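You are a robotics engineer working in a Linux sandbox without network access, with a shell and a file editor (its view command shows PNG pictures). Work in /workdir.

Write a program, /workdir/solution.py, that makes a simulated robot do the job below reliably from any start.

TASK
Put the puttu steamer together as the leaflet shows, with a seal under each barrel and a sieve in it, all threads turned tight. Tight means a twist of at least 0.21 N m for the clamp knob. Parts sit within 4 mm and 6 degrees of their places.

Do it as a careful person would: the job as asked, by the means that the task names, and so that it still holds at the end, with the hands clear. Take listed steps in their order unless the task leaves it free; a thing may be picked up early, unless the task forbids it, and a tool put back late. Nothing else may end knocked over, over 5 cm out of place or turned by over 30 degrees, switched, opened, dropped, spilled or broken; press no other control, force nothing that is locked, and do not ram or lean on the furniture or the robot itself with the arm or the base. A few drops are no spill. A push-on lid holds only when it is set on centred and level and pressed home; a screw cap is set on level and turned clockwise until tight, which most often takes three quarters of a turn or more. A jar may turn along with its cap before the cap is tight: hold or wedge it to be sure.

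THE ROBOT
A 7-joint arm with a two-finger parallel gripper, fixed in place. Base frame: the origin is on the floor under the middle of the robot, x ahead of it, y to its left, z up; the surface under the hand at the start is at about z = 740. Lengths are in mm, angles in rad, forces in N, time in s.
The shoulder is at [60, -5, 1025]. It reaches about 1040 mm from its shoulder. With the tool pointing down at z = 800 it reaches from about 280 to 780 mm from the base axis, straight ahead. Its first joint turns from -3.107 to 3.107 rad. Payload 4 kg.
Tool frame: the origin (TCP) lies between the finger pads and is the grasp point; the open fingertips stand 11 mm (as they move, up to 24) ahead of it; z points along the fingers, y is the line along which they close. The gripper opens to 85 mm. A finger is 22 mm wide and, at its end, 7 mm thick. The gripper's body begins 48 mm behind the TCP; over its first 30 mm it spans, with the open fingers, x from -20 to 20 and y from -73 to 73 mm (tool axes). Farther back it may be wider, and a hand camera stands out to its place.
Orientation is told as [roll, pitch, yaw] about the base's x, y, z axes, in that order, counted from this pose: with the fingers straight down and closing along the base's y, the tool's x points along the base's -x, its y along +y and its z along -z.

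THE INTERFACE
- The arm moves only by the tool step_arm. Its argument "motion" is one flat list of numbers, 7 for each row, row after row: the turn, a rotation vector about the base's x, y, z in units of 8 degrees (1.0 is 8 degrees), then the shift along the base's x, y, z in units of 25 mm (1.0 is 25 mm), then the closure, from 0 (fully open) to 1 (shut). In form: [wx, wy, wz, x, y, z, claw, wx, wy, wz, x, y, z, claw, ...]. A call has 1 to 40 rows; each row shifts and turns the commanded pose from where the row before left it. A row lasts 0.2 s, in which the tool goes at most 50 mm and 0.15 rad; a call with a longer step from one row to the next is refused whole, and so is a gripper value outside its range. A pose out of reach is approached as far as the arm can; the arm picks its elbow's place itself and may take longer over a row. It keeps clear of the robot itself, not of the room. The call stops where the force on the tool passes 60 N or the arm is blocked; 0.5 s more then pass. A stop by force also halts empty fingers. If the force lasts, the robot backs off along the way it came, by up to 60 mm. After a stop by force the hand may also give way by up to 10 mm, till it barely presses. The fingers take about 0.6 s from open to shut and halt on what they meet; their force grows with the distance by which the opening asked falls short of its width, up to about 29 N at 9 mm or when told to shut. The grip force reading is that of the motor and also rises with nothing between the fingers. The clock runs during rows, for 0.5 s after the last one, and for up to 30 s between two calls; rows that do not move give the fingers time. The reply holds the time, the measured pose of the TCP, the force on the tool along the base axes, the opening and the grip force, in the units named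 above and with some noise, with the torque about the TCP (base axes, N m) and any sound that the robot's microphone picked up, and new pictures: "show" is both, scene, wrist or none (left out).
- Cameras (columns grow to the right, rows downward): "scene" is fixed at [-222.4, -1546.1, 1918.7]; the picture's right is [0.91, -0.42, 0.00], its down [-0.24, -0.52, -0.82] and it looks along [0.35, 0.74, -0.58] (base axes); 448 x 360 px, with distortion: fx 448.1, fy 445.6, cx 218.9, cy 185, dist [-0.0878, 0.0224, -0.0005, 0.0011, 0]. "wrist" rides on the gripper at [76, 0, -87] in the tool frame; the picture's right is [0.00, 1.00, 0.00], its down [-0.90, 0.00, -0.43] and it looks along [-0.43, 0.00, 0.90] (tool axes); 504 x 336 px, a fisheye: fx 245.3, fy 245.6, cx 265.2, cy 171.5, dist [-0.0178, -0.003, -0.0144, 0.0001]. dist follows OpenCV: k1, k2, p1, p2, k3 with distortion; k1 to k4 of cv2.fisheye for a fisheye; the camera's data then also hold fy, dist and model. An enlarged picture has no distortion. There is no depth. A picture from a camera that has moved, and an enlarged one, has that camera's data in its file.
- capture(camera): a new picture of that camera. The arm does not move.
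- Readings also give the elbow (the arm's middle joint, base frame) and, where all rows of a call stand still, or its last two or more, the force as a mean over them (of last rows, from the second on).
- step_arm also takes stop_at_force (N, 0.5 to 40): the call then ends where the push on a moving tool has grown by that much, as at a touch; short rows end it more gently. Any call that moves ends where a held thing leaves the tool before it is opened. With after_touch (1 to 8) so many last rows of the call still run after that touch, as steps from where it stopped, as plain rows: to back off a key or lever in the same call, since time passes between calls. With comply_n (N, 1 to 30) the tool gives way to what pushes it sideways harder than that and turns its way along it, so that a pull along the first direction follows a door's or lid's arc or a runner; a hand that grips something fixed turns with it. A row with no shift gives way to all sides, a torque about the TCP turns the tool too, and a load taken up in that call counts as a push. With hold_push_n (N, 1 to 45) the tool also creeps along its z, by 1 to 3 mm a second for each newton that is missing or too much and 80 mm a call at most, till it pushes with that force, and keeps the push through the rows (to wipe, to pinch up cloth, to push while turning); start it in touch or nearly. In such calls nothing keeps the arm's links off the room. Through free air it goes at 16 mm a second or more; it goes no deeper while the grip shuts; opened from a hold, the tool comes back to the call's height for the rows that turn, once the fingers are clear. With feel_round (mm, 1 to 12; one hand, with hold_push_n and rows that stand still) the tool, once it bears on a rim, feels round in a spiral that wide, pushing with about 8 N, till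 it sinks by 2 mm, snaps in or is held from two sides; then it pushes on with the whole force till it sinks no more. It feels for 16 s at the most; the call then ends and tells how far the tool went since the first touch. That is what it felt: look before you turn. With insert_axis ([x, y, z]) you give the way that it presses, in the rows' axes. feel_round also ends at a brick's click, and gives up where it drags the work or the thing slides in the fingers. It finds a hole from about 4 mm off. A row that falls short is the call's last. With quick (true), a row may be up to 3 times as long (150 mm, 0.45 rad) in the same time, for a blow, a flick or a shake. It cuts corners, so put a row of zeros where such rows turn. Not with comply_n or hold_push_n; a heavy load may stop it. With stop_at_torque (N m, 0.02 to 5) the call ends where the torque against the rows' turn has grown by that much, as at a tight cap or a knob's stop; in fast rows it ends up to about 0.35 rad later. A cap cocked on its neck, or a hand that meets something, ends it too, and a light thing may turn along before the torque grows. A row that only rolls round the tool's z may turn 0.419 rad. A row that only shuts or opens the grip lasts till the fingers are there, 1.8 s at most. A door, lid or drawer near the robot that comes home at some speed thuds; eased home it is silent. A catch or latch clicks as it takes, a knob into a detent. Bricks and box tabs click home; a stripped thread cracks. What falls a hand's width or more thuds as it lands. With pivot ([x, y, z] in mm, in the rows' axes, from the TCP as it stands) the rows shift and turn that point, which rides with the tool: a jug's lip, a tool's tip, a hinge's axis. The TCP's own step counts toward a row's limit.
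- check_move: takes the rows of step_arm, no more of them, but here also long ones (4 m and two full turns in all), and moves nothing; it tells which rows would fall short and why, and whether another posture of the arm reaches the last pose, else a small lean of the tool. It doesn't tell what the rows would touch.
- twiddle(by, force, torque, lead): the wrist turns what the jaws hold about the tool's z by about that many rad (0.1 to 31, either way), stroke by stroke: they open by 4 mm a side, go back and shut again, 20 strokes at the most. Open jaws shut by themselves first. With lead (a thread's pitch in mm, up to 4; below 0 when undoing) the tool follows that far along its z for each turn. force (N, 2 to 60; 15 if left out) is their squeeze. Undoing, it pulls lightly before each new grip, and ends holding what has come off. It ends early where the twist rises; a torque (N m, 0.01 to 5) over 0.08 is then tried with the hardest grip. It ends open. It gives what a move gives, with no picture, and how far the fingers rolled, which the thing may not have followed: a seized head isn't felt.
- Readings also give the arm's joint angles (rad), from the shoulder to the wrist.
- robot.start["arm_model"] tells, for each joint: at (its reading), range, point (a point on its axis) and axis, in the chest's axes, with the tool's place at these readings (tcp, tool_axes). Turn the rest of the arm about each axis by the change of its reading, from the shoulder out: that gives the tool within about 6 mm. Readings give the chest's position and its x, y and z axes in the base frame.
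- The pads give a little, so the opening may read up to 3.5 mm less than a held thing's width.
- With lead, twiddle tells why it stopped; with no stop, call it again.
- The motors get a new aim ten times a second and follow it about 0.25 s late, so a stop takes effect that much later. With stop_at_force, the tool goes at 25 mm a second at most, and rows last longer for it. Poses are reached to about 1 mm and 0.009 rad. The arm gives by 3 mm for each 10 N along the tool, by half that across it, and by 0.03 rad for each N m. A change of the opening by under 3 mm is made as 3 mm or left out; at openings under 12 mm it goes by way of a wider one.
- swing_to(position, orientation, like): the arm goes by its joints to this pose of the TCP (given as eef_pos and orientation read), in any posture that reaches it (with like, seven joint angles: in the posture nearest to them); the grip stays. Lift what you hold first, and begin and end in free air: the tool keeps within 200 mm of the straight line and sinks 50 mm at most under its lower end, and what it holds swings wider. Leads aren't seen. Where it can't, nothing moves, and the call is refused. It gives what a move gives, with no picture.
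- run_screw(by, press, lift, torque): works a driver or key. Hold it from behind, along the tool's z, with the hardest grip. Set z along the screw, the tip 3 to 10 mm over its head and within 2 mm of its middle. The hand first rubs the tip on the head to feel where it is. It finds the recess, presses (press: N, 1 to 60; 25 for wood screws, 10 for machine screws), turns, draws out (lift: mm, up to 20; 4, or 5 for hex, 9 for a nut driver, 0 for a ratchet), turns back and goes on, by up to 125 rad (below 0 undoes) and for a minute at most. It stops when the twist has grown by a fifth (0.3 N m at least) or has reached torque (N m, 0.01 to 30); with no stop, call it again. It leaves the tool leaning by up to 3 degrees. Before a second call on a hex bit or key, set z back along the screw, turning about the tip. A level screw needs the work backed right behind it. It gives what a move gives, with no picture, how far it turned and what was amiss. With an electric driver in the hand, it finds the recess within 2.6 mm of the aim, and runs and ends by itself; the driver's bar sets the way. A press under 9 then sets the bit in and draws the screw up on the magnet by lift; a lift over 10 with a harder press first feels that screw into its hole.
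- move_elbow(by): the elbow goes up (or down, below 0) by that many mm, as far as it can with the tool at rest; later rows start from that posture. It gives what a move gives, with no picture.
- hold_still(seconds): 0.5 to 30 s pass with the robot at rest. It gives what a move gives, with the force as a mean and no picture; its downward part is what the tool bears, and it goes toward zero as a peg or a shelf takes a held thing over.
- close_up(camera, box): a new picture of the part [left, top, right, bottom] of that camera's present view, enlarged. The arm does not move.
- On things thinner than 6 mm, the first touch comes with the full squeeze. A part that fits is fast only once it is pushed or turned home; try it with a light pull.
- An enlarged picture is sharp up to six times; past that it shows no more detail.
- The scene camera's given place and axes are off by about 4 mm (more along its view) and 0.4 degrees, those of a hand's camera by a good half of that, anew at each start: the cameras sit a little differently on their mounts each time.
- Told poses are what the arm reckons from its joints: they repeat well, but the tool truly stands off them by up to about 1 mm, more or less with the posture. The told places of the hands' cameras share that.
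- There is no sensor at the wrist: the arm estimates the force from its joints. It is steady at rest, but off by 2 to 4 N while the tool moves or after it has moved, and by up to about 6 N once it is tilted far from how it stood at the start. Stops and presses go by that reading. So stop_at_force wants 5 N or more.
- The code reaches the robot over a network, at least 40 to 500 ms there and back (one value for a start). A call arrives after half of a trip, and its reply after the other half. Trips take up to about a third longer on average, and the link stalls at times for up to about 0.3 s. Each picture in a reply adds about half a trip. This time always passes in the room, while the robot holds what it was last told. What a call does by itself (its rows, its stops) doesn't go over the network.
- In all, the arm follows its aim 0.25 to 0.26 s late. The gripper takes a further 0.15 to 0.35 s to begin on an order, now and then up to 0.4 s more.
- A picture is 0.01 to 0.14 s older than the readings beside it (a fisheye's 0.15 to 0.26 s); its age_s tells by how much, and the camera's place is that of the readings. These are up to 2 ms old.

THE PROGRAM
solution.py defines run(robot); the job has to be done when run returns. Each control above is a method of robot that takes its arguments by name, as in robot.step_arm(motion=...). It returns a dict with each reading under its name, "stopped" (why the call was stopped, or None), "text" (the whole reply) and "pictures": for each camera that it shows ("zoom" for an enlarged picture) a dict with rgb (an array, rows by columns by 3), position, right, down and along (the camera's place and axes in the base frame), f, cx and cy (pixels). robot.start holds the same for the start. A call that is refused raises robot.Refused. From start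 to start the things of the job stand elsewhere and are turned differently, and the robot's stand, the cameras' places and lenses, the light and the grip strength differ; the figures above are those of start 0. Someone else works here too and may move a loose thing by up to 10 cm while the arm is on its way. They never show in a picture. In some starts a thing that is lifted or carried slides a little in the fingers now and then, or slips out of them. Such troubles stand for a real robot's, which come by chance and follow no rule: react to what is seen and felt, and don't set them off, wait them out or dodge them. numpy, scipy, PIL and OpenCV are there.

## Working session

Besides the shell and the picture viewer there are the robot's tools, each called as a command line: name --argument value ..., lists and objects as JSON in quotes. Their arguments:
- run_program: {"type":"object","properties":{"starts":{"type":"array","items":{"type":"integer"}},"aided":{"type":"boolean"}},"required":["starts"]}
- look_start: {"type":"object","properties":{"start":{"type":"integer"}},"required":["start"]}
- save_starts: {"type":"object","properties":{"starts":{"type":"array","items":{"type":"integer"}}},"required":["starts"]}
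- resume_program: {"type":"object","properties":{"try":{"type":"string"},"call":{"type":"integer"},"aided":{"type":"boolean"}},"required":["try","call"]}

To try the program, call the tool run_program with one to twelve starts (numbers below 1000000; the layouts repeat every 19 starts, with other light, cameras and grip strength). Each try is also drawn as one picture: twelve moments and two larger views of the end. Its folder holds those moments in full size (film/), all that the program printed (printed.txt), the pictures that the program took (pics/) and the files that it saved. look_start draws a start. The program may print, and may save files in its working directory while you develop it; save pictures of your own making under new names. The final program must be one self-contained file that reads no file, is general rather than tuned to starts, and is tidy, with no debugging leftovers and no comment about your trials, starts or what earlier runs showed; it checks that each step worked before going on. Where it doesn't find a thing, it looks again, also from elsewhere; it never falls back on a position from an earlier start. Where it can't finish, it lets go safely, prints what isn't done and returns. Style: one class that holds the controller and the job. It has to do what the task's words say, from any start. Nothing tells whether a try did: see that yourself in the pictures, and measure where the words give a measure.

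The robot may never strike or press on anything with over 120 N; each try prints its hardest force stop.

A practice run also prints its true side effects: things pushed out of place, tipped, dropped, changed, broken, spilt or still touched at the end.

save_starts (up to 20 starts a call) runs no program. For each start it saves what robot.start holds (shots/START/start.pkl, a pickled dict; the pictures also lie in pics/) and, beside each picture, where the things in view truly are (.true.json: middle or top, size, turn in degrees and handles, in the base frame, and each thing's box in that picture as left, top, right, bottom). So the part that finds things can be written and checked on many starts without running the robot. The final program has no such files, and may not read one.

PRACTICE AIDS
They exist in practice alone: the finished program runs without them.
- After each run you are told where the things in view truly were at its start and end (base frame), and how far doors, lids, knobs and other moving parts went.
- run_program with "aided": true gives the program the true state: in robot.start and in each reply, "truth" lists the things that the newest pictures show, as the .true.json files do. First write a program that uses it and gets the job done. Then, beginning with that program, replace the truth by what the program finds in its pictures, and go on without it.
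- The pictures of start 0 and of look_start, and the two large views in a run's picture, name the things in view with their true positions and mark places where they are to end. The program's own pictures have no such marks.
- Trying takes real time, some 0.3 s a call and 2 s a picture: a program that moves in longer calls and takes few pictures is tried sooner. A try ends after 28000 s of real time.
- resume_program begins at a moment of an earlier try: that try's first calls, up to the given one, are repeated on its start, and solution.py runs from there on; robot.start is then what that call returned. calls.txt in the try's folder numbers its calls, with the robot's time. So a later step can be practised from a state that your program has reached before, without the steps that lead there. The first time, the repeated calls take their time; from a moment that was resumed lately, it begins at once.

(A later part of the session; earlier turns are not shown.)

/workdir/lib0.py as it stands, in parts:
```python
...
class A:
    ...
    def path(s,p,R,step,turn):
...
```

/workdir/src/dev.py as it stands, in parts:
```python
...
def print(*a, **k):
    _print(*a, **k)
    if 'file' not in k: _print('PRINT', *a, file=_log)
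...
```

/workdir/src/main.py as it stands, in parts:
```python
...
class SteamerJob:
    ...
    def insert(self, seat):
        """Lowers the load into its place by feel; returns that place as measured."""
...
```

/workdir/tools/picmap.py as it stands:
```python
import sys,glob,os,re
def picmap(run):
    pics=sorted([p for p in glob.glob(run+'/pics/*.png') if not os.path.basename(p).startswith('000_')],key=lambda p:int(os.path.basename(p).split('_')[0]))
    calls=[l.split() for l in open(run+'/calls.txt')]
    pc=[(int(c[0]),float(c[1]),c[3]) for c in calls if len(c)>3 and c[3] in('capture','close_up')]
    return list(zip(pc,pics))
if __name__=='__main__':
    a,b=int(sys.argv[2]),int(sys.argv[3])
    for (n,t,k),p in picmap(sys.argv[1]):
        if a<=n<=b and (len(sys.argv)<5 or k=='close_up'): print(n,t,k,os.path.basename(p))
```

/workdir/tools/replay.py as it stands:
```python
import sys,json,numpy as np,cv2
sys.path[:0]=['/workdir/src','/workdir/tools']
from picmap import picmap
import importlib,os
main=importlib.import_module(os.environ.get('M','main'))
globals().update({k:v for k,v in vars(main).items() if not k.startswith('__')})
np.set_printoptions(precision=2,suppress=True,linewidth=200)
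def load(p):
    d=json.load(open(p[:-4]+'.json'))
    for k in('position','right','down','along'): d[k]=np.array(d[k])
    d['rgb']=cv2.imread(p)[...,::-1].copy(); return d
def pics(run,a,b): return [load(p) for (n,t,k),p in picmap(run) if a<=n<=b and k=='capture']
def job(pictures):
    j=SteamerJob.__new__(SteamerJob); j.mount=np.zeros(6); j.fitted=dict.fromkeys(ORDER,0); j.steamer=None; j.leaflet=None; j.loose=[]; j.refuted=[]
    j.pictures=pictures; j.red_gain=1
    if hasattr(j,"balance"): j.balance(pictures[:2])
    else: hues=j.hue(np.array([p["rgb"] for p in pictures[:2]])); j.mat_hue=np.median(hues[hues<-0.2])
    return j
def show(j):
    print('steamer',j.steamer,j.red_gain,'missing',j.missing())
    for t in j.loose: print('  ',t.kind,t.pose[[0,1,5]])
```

View /tmp/v.png

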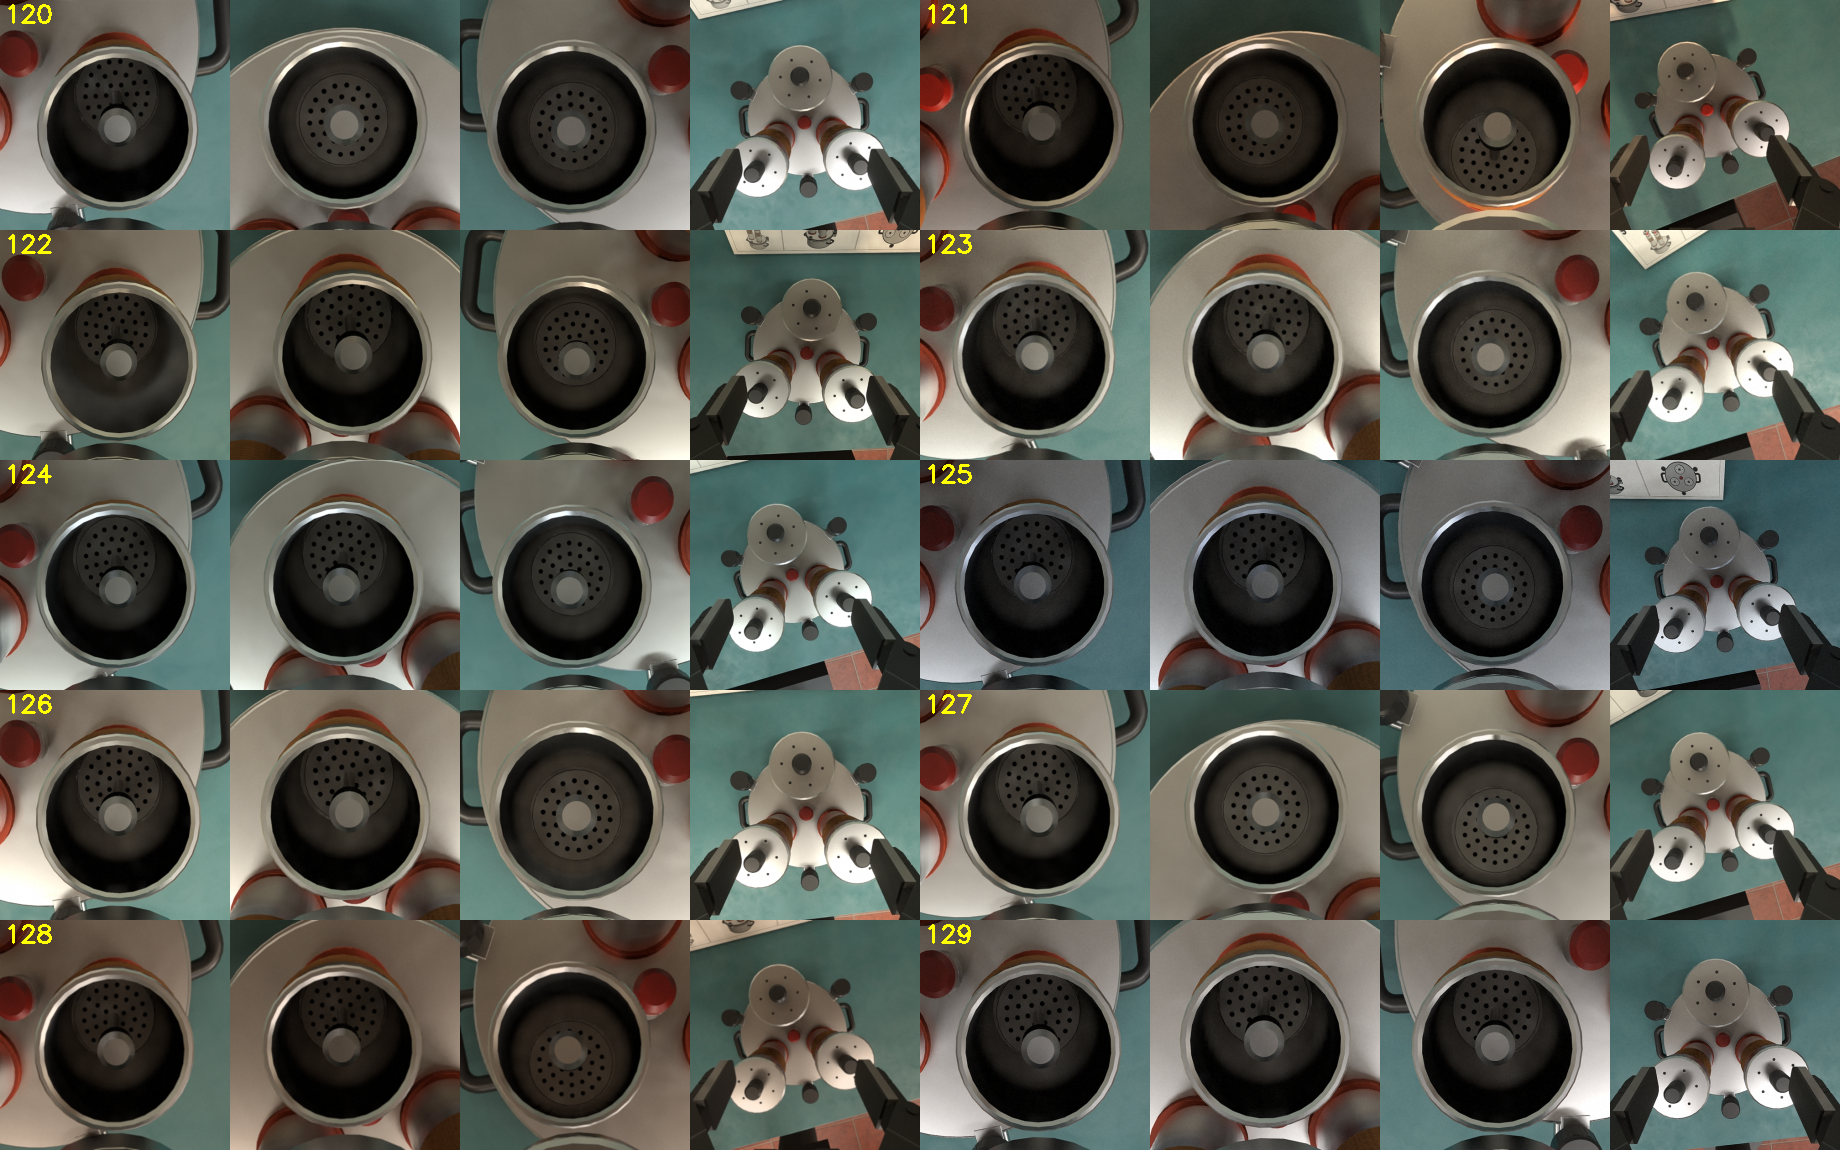

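View /workdir/runs/056_start122/film.png

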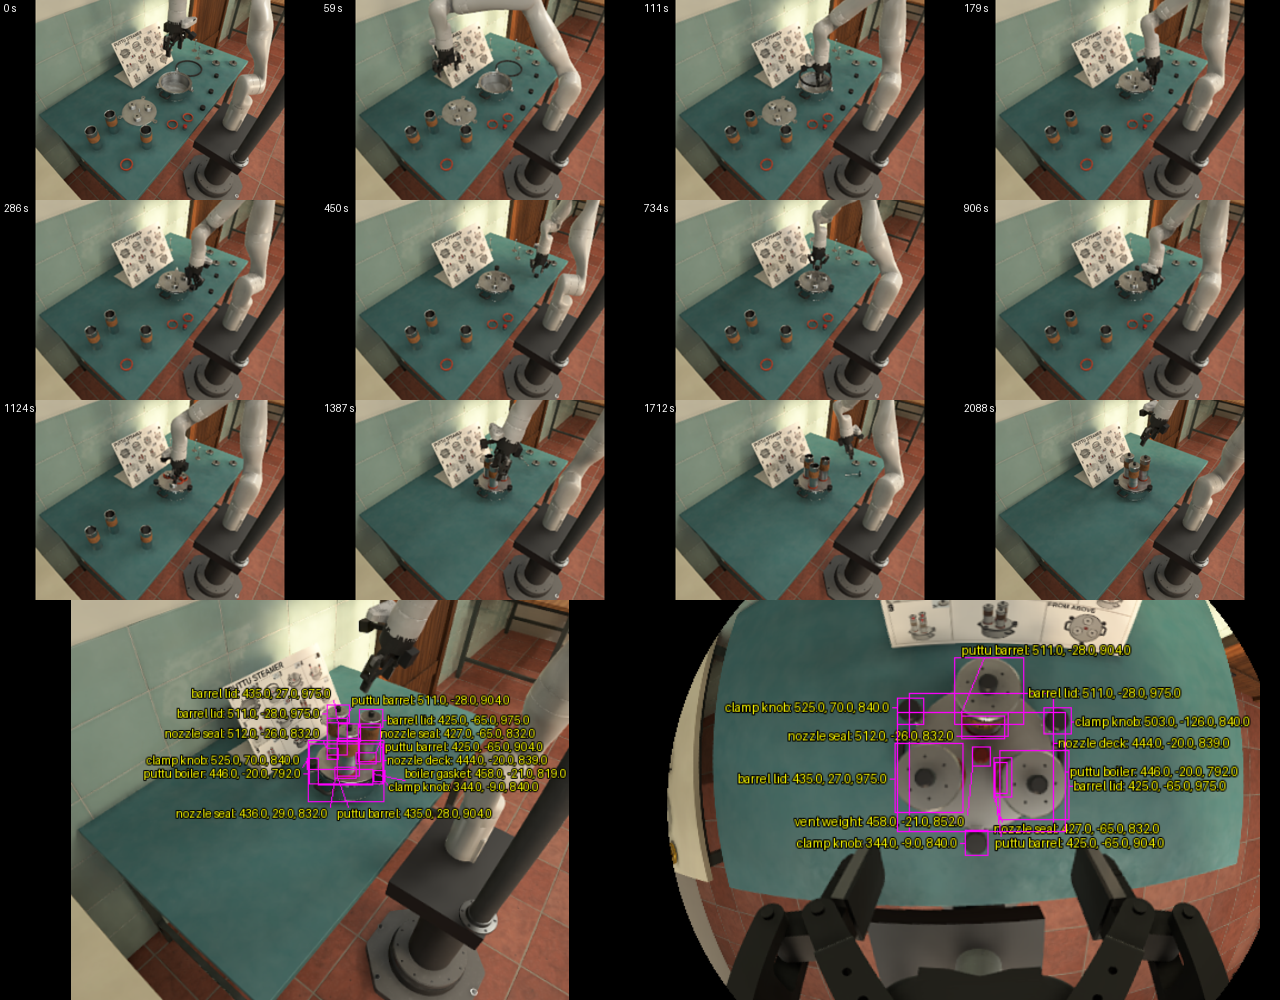

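```bash
cd /workdir; python3 - <<'E'
import sys; sys.path.insert(0,'/workdir/tools')
from replay import *
R='runs/056_start122'
for (n,t,k),p in picmap(R):
    if 690<=n<=960:
        d=load(p); print(n,t,k[:2],os.path.basename(p)[:-4],d['position'].round().astype(int).tolist(),d['along'].round(1).tolist(),end=' ; ' if k=='capture' else '\n')
E
echo; sed -n 760,860p runs/056_start122/calls.txt | awk '{printf "%s %s %s;", $1,$2,substr($4,1,2)}'
```

```text
690 1316.7 cl 749_zoom [518, 34, 1143] [-0.4, -0.0, -0.9]
693 1324.3 cl 753_zoom [584, -493, 994] [-0.3, 0.3, -0.9]
699 1340.2 cl 759_zoom [461, -70, 1199] [-0.4, 0.1, -0.9]
700 1340.7 cl 760_zoom [461, -70, 1199] [-0.4, 0.1, -0.9]
708 1357.0 cl 768_zoom [504, -78, 1126] [-0.4, 0.1, -0.9]
711 1364.3 cl 771_zoom [634, -550, 1013] [-0.1, 0.1, -1.0]
721 1384.3 ca 781_wrist [439, -16, 1219] [-0.1, 0.0, -1.0] ; 723 1387.8 ca 784_wrist [337, 261, 1219] [-0.1, -0.1, -1.0] ; 725 1391.3 ca 786_wrist [496, 455, 1219] [-0.0, -0.0, -1.0] ; 727 1395.7 ca 788_wrist [692, 153, 1219] [-0.0, 0.0, -1.0] ; 729 1400.1 ca 790_wrist [677, -206, 1219] [-0.0, 0.0, -1.0] ; 731 1404.5 ca 792_wrist [456, -491, 1219] [-0.0, 0.0, -1.0] ; 733 1408.0 ca 794_wrist [313, -284, 1219] [-0.1, 0.1, -1.0] ; 735 1412.0 ca 796_wrist [238, -445, 1220] [-0.0, 0.0, -1.0] ; 737 1415.4 ca 798_wrist [458, -268, 1220] [-0.0, 0.0, -1.0] ; 739 1418.8 ca 800_wrist [439, -16, 1220] [-0.3, 0.0, -1.0] ; 741 1421.8 ca 802_wrist [580, -22, 1220] [-0.0, 0.0, -1.0] ; 743 1425.3 ca 804_wrist [480, 233, 1219] [-0.0, -0.0, -1.0] ; 745 1428.8 ca 806_wrist [275, 429, 1219] [0.0, -0.0, -1.0] ; 751 1445.7 ca 812_wrist [500, -488, 998] [-0.3, 0.3, -0.9] ; 757 1456.9 ca 818_wrist [457, -290, 999] [-0.1, -0.4, -0.9] ; 759 1463.9 ca 821_wrist [368, -598, 975] [0.2, 0.7, -0.7] ; 761 1468.2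 ca 823_wrist [308, -426, 999] [0.4, 0.1, -0.9] ; 767 1481.9 ca 829_wrist [487, -23, 1112] [-0.1, 0.0, -1.0] ; 770 1489.5 cl 832_zoom [780, -406, 1021] [0.1, -0.0, -1.0]
777 1507.8 cl 839_zoom [479, -23, 1226] [0.1, -0.0, -1.0]
778 1508.4 cl 840_zoom [479, -23, 1226] [0.1, -0.0, -1.0]
786 1525.5 cl 848_zoom [590, -32, 1127] [-0.4, 0.0, -0.9]
798 1553.6 ca 861_wrist [440, -16, 1219] [-0.1, 0.0, -1.0] ; 803 1559.1 ca 866_wrist [439, -16, 1220] [-0.1, 0.0, -1.0] ; 808 1564.8 ca 871_wrist [439, -16, 1219] [-0.1, 0.0, -1.0] ; 815 1573.8 ca 878_wrist [439, -15, 1220] [-0.1, -0.0, -1.0] ; 817 1577.3 ca 880_wrist [336, 260, 1220] [-0.1, -0.1, -1.0] ; 821 1584.1 ca 884_wrist [496, 455, 1219] [-0.0, -0.0, -1.0] ; 823 1588.6 ca 886_wrist [691, 152, 1220] [-0.0, 0.0, -1.0] ; 825 1593.0 ca 888_wrist [676, -206, 1220] [-0.0, -0.0, -1.0] ; 827 1597.4 ca 890_wrist [456, -490, 1219] [0.0, 0.0, -1.0] ; 829 1600.9 ca 892_wrist [313, -283, 1220] [-0.1, 0.1, -1.0] ; 831 1604.9 ca 894_wrist [237, -446, 1220] [-0.0, 0.0, -1.0] ; 835 1611.9 ca 898_wrist [459, -267, 1220] [-0.0, -0.0, -1.0] ; 837 1615.3 ca 900_wrist [439, -17, 1219] [-0.3, 0.0, -1.0] ; 839 1618.3 ca 902_wrist [580, -22, 1219] [-0.0, 0.0, -1.0] ; 841 1621.7 ca 904_wrist [480, 233, 1219] [-0.0, -0.0, -1.0] ; 843 1625.1 ca 907_wrist [275, 430, 1219] [-0.0, -0.0, -1.0] ; 845 1634.7 ca 909_wrist [477, -468, 1001] [-0.3, 0.3, -0.9] ; 847 1640.0 ca 911_wrist [436, -271, 1001] [-0.1, -0.4, -0.9] ; 849 1646.9 ca 913_wrist [344, -578, 977] [0.2, 0.7, -0.7] ; 851 1651.0 ca 915_wrist [285, -404, 1000] [0.4, 0.1, -0.9] ; 857 1664.9 ca 921_wrist [485, -21, 1112] [-0.1, 0.0, -1.0] ; 881 1720.1 ca 946_wrist [440, -16, 1219] [-0.1, 0.0, -1.0] ; 883 1723.5 ca 948_wrist [336, 262, 1219] [-0.1, -0.1, -1.0] ; 885 1726.9 ca 950_wrist [497, 455, 1219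] [-0.0, -0.0, -1.0] ; 887 1731.3 ca 952_wrist [692, 153, 1219] [-0.0, 0.0, -1.0] ; 889 1735.7 ca 954_wrist [677, -206, 1219] [-0.0, 0.0, -1.0] ; 891 1740.2 ca 956_wrist [456, -490, 1219] [-0.0, 0.0, -1.0] ; 893 1743.6 ca 958_wrist [313, -284, 1219] [-0.1, 0.1, -1.0] ; 895 1747.4 ca 960_wrist [237, -446, 1220] [0.0, 0.0, -1.0] ; 897 1750.7 ca 962_wrist [458, -268, 1219] [-0.0, 0.0, -1.0] ; 899 1754.1 ca 964_wrist [440, -16, 1220] [-0.3, 0.0, -1.0] ; 901 1757.1 ca 966_wrist [580, -22, 1219] [-0.0, 0.0, -1.0] ; 903 1760.5 ca 968_wrist [480, 233, 1220] [-0.0, -0.0, -1.0] ; 905 1764.0 ca 970_wrist [275, 429, 1220] [0.0, -0.0, -1.0] ; 911 1779.2 ca 976_wrist [378, -430, 1000] [-0.3, 0.3, -0.9] ; 913 1784.6 ca 978_wrist [355, -228, 1000] [-0.2, -0.4, -0.9] ; 915 1791.2 ca 980_wrist [237, -527, 976] [0.2, 0.6, -0.7] ; 921 1800.9 ca 986_wrist [193, -349, 999] [0.4, 0.1, -0.9] ; 923 1809.3 ca 989_wrist [483, -21, 1112] [-0.1, 0.0, -1.0] ; 940 1854.2 ca 1006_wrist [440, -16, 1219] [-0.1, 0.0, -1.0] ; 942 1857.7 ca 1008_wrist [336, 261, 1218] [-0.1, -0.1, -1.0] ; 944 1861.0 ca 1010_wrist [496, 455, 1218] [-0.0, -0.0, -1.0] ; 946 1865.5 ca 1012_wrist [692, 153, 1219] [-0.0, -0.0, -1.0] ; 948 1869.9 ca 1014_wrist [677, -206, 1219] [-0.0, 0.0, -1.0] ; 950 1874.3 ca 1016_wrist [455, -490, 1219] [-0.0, 0.0, -1.0] ; 952 1877.9 ca 1018_wrist [313, -283, 1219] [-0.1, 0.1, -1.0] ; 954 1883.2 ca 1020_wrist [601, -450, 999] [-0.3, 0.3, -0.9] ; 956 1889.2 ca 1022_wrist [531, -261, 999] [-0.1, -0.4, -0.9] ; 958 1896.7 ca 1024_wrist [470, -564, 985] [0.1, 0.6, -0.8] ; 960 1901.4 ca 1026_wrist [402, -416, 999] [0.4, 0.2, -0.9] ; 
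760 1467.9 st;761 1468.2 ca;762 1471.1 st;763 1473.0 sw;764 1474.1 st;765 1475.6 sw;766 1481.6 st;767 1481.9 ca;768 1483.9 st;769 1489.2 st;770 1489.5 cl;771 1491.1 st;772 1493.1 st;773 1494.5 st;774 1496.1 st;775 1506.1 st;776 1507.5 st;777 1507.8 cl;778 1508.4 cl;779 1510.2 st;780 1511.5 st;781 1514.1 st;782 1519.0 st;783 1520.3 st;784 1521.7 st;785 1525.2 st;786 1525.5 cl;787 1526.9 st;788 1532.3 st;789 1533.5 st;790 1537.1 st;791 1538.5 st;792 1540.2 st;793 1543.0 st;794 1544.5 st;795 1546.4 st;796 1547.6 st;797 1553.3 st;798 1553.6 ca;799 1554.9 st;800 1555.9 st;801 1557.1 st;802 1558.8 st;803 1559.1 ca;804 1560.5 st;805 1561.5 st;806 1562.7 st;807 1564.5 st;808 1564.8 ca;809 1566.2 st;810 1567.2 st;811 1568.3 st;812 1569.5 st;813 1571.7 sw;814 1573.5 st;815 1573.8 ca;816 1576.9 st;817 1577.3 ca;818 1578.6 st;819 1580.8 sw;820 1583.8 st;821 1584.1 ca;822 1588.2 st;823 1588.6 ca;824 1592.7 st;825 1593.0 ca;826 1597.1 st;827 1597.4 ca;828 1600.5 st;829 1600.9 ca;830 1604.6 st;831 1604.9 ca;832 1606.3 st;833 1608.6 sw;834 1611.6 st;835 1611.9 ca;836 1615.0 st;837 1615.3 ca;838 1618.0 st;839 1618.3 ca;840 1621.4 st;841 1621.7 ca;842 1624.8 st;843 1625.1 ca;844 1634.4 st;845 1634.7 ca;846 1639.7 st;847 1640.0 ca;848 1646.6 st;849 1646.9 ca;850 1650.7 st;851 1651.0 ca;852 1653.8 st;853 1655.6 sw;854 1656.9 st;855 1658.6 sw;856 1664.6 st;857 1664.9 ca;858 1667.0 st;859 1672.0 st;860 1673.2 st;
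```

```bash
cd /workdir && md5sum solution.py src/main.py src/main_v12.py && python -m py_compile solution.py && echo compiled && wc -l solution.py && grep -nE "^class |^def |^import |^from " solution.py && echo '--- file reads / truth use:' && grep -nE "open\(|pickle|truth|np\.load|imread|imwrite" solution.py; echo '--- runs'; ls runs | tail -14; echo '--- printed'; for d in runs/056_start*; do echo "== $d"; cat $d/printed.txt | tail -15; done
```

```text
b04124192099deb516c7d8e84633d281  solution.py
b04124192099deb516c7d8e84633d281  src/main.py
b04124192099deb516c7d8e84633d281  src/main_v12.py
compiled
1434 solution.py
5:import itertools
6:from types import SimpleNamespace as Record
8:import cv2
9:import numpy as np
10:from scipy.optimize import least_squares
11:from scipy.spatial.transform import Rotation
111:class SteamerJob:
1433:def run(robot):
--- file reads / truth use:
--- runs
048_start118
048_start119
055_start111
055_start114
056_start120
056_start121
056_start122
056_start123
056_start124
056_start125
056_start126
056_start127
056_start128
056_start129
--- printed
== runs/056_start120
the steamer is put together
== runs/056_start121
the steamer is put together
== runs/056_start122
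the sieve left the fingers
the sieve left the fingers
the arm fell short
the arm fell short
the arm fell short
the sieve had to be set upright
the sieve had to be set upright
the steamer is put together
== runs/056_start123
the steamer is put together
== runs/056_start124
the steamer is put together
== runs/056_start125
the knob is not where it was
the steamer is put together
== runs/056_start126
the steamer is put together
== runs/056_start127
stopped in row 2: the held thing left the tool; the commanded pose is now the measured one
the steamer is put together
== runs/056_start128
the steamer is put together
== runs/056_start129
the gasket left the fingers
the barrel left the fingers
the steamer is put together
```

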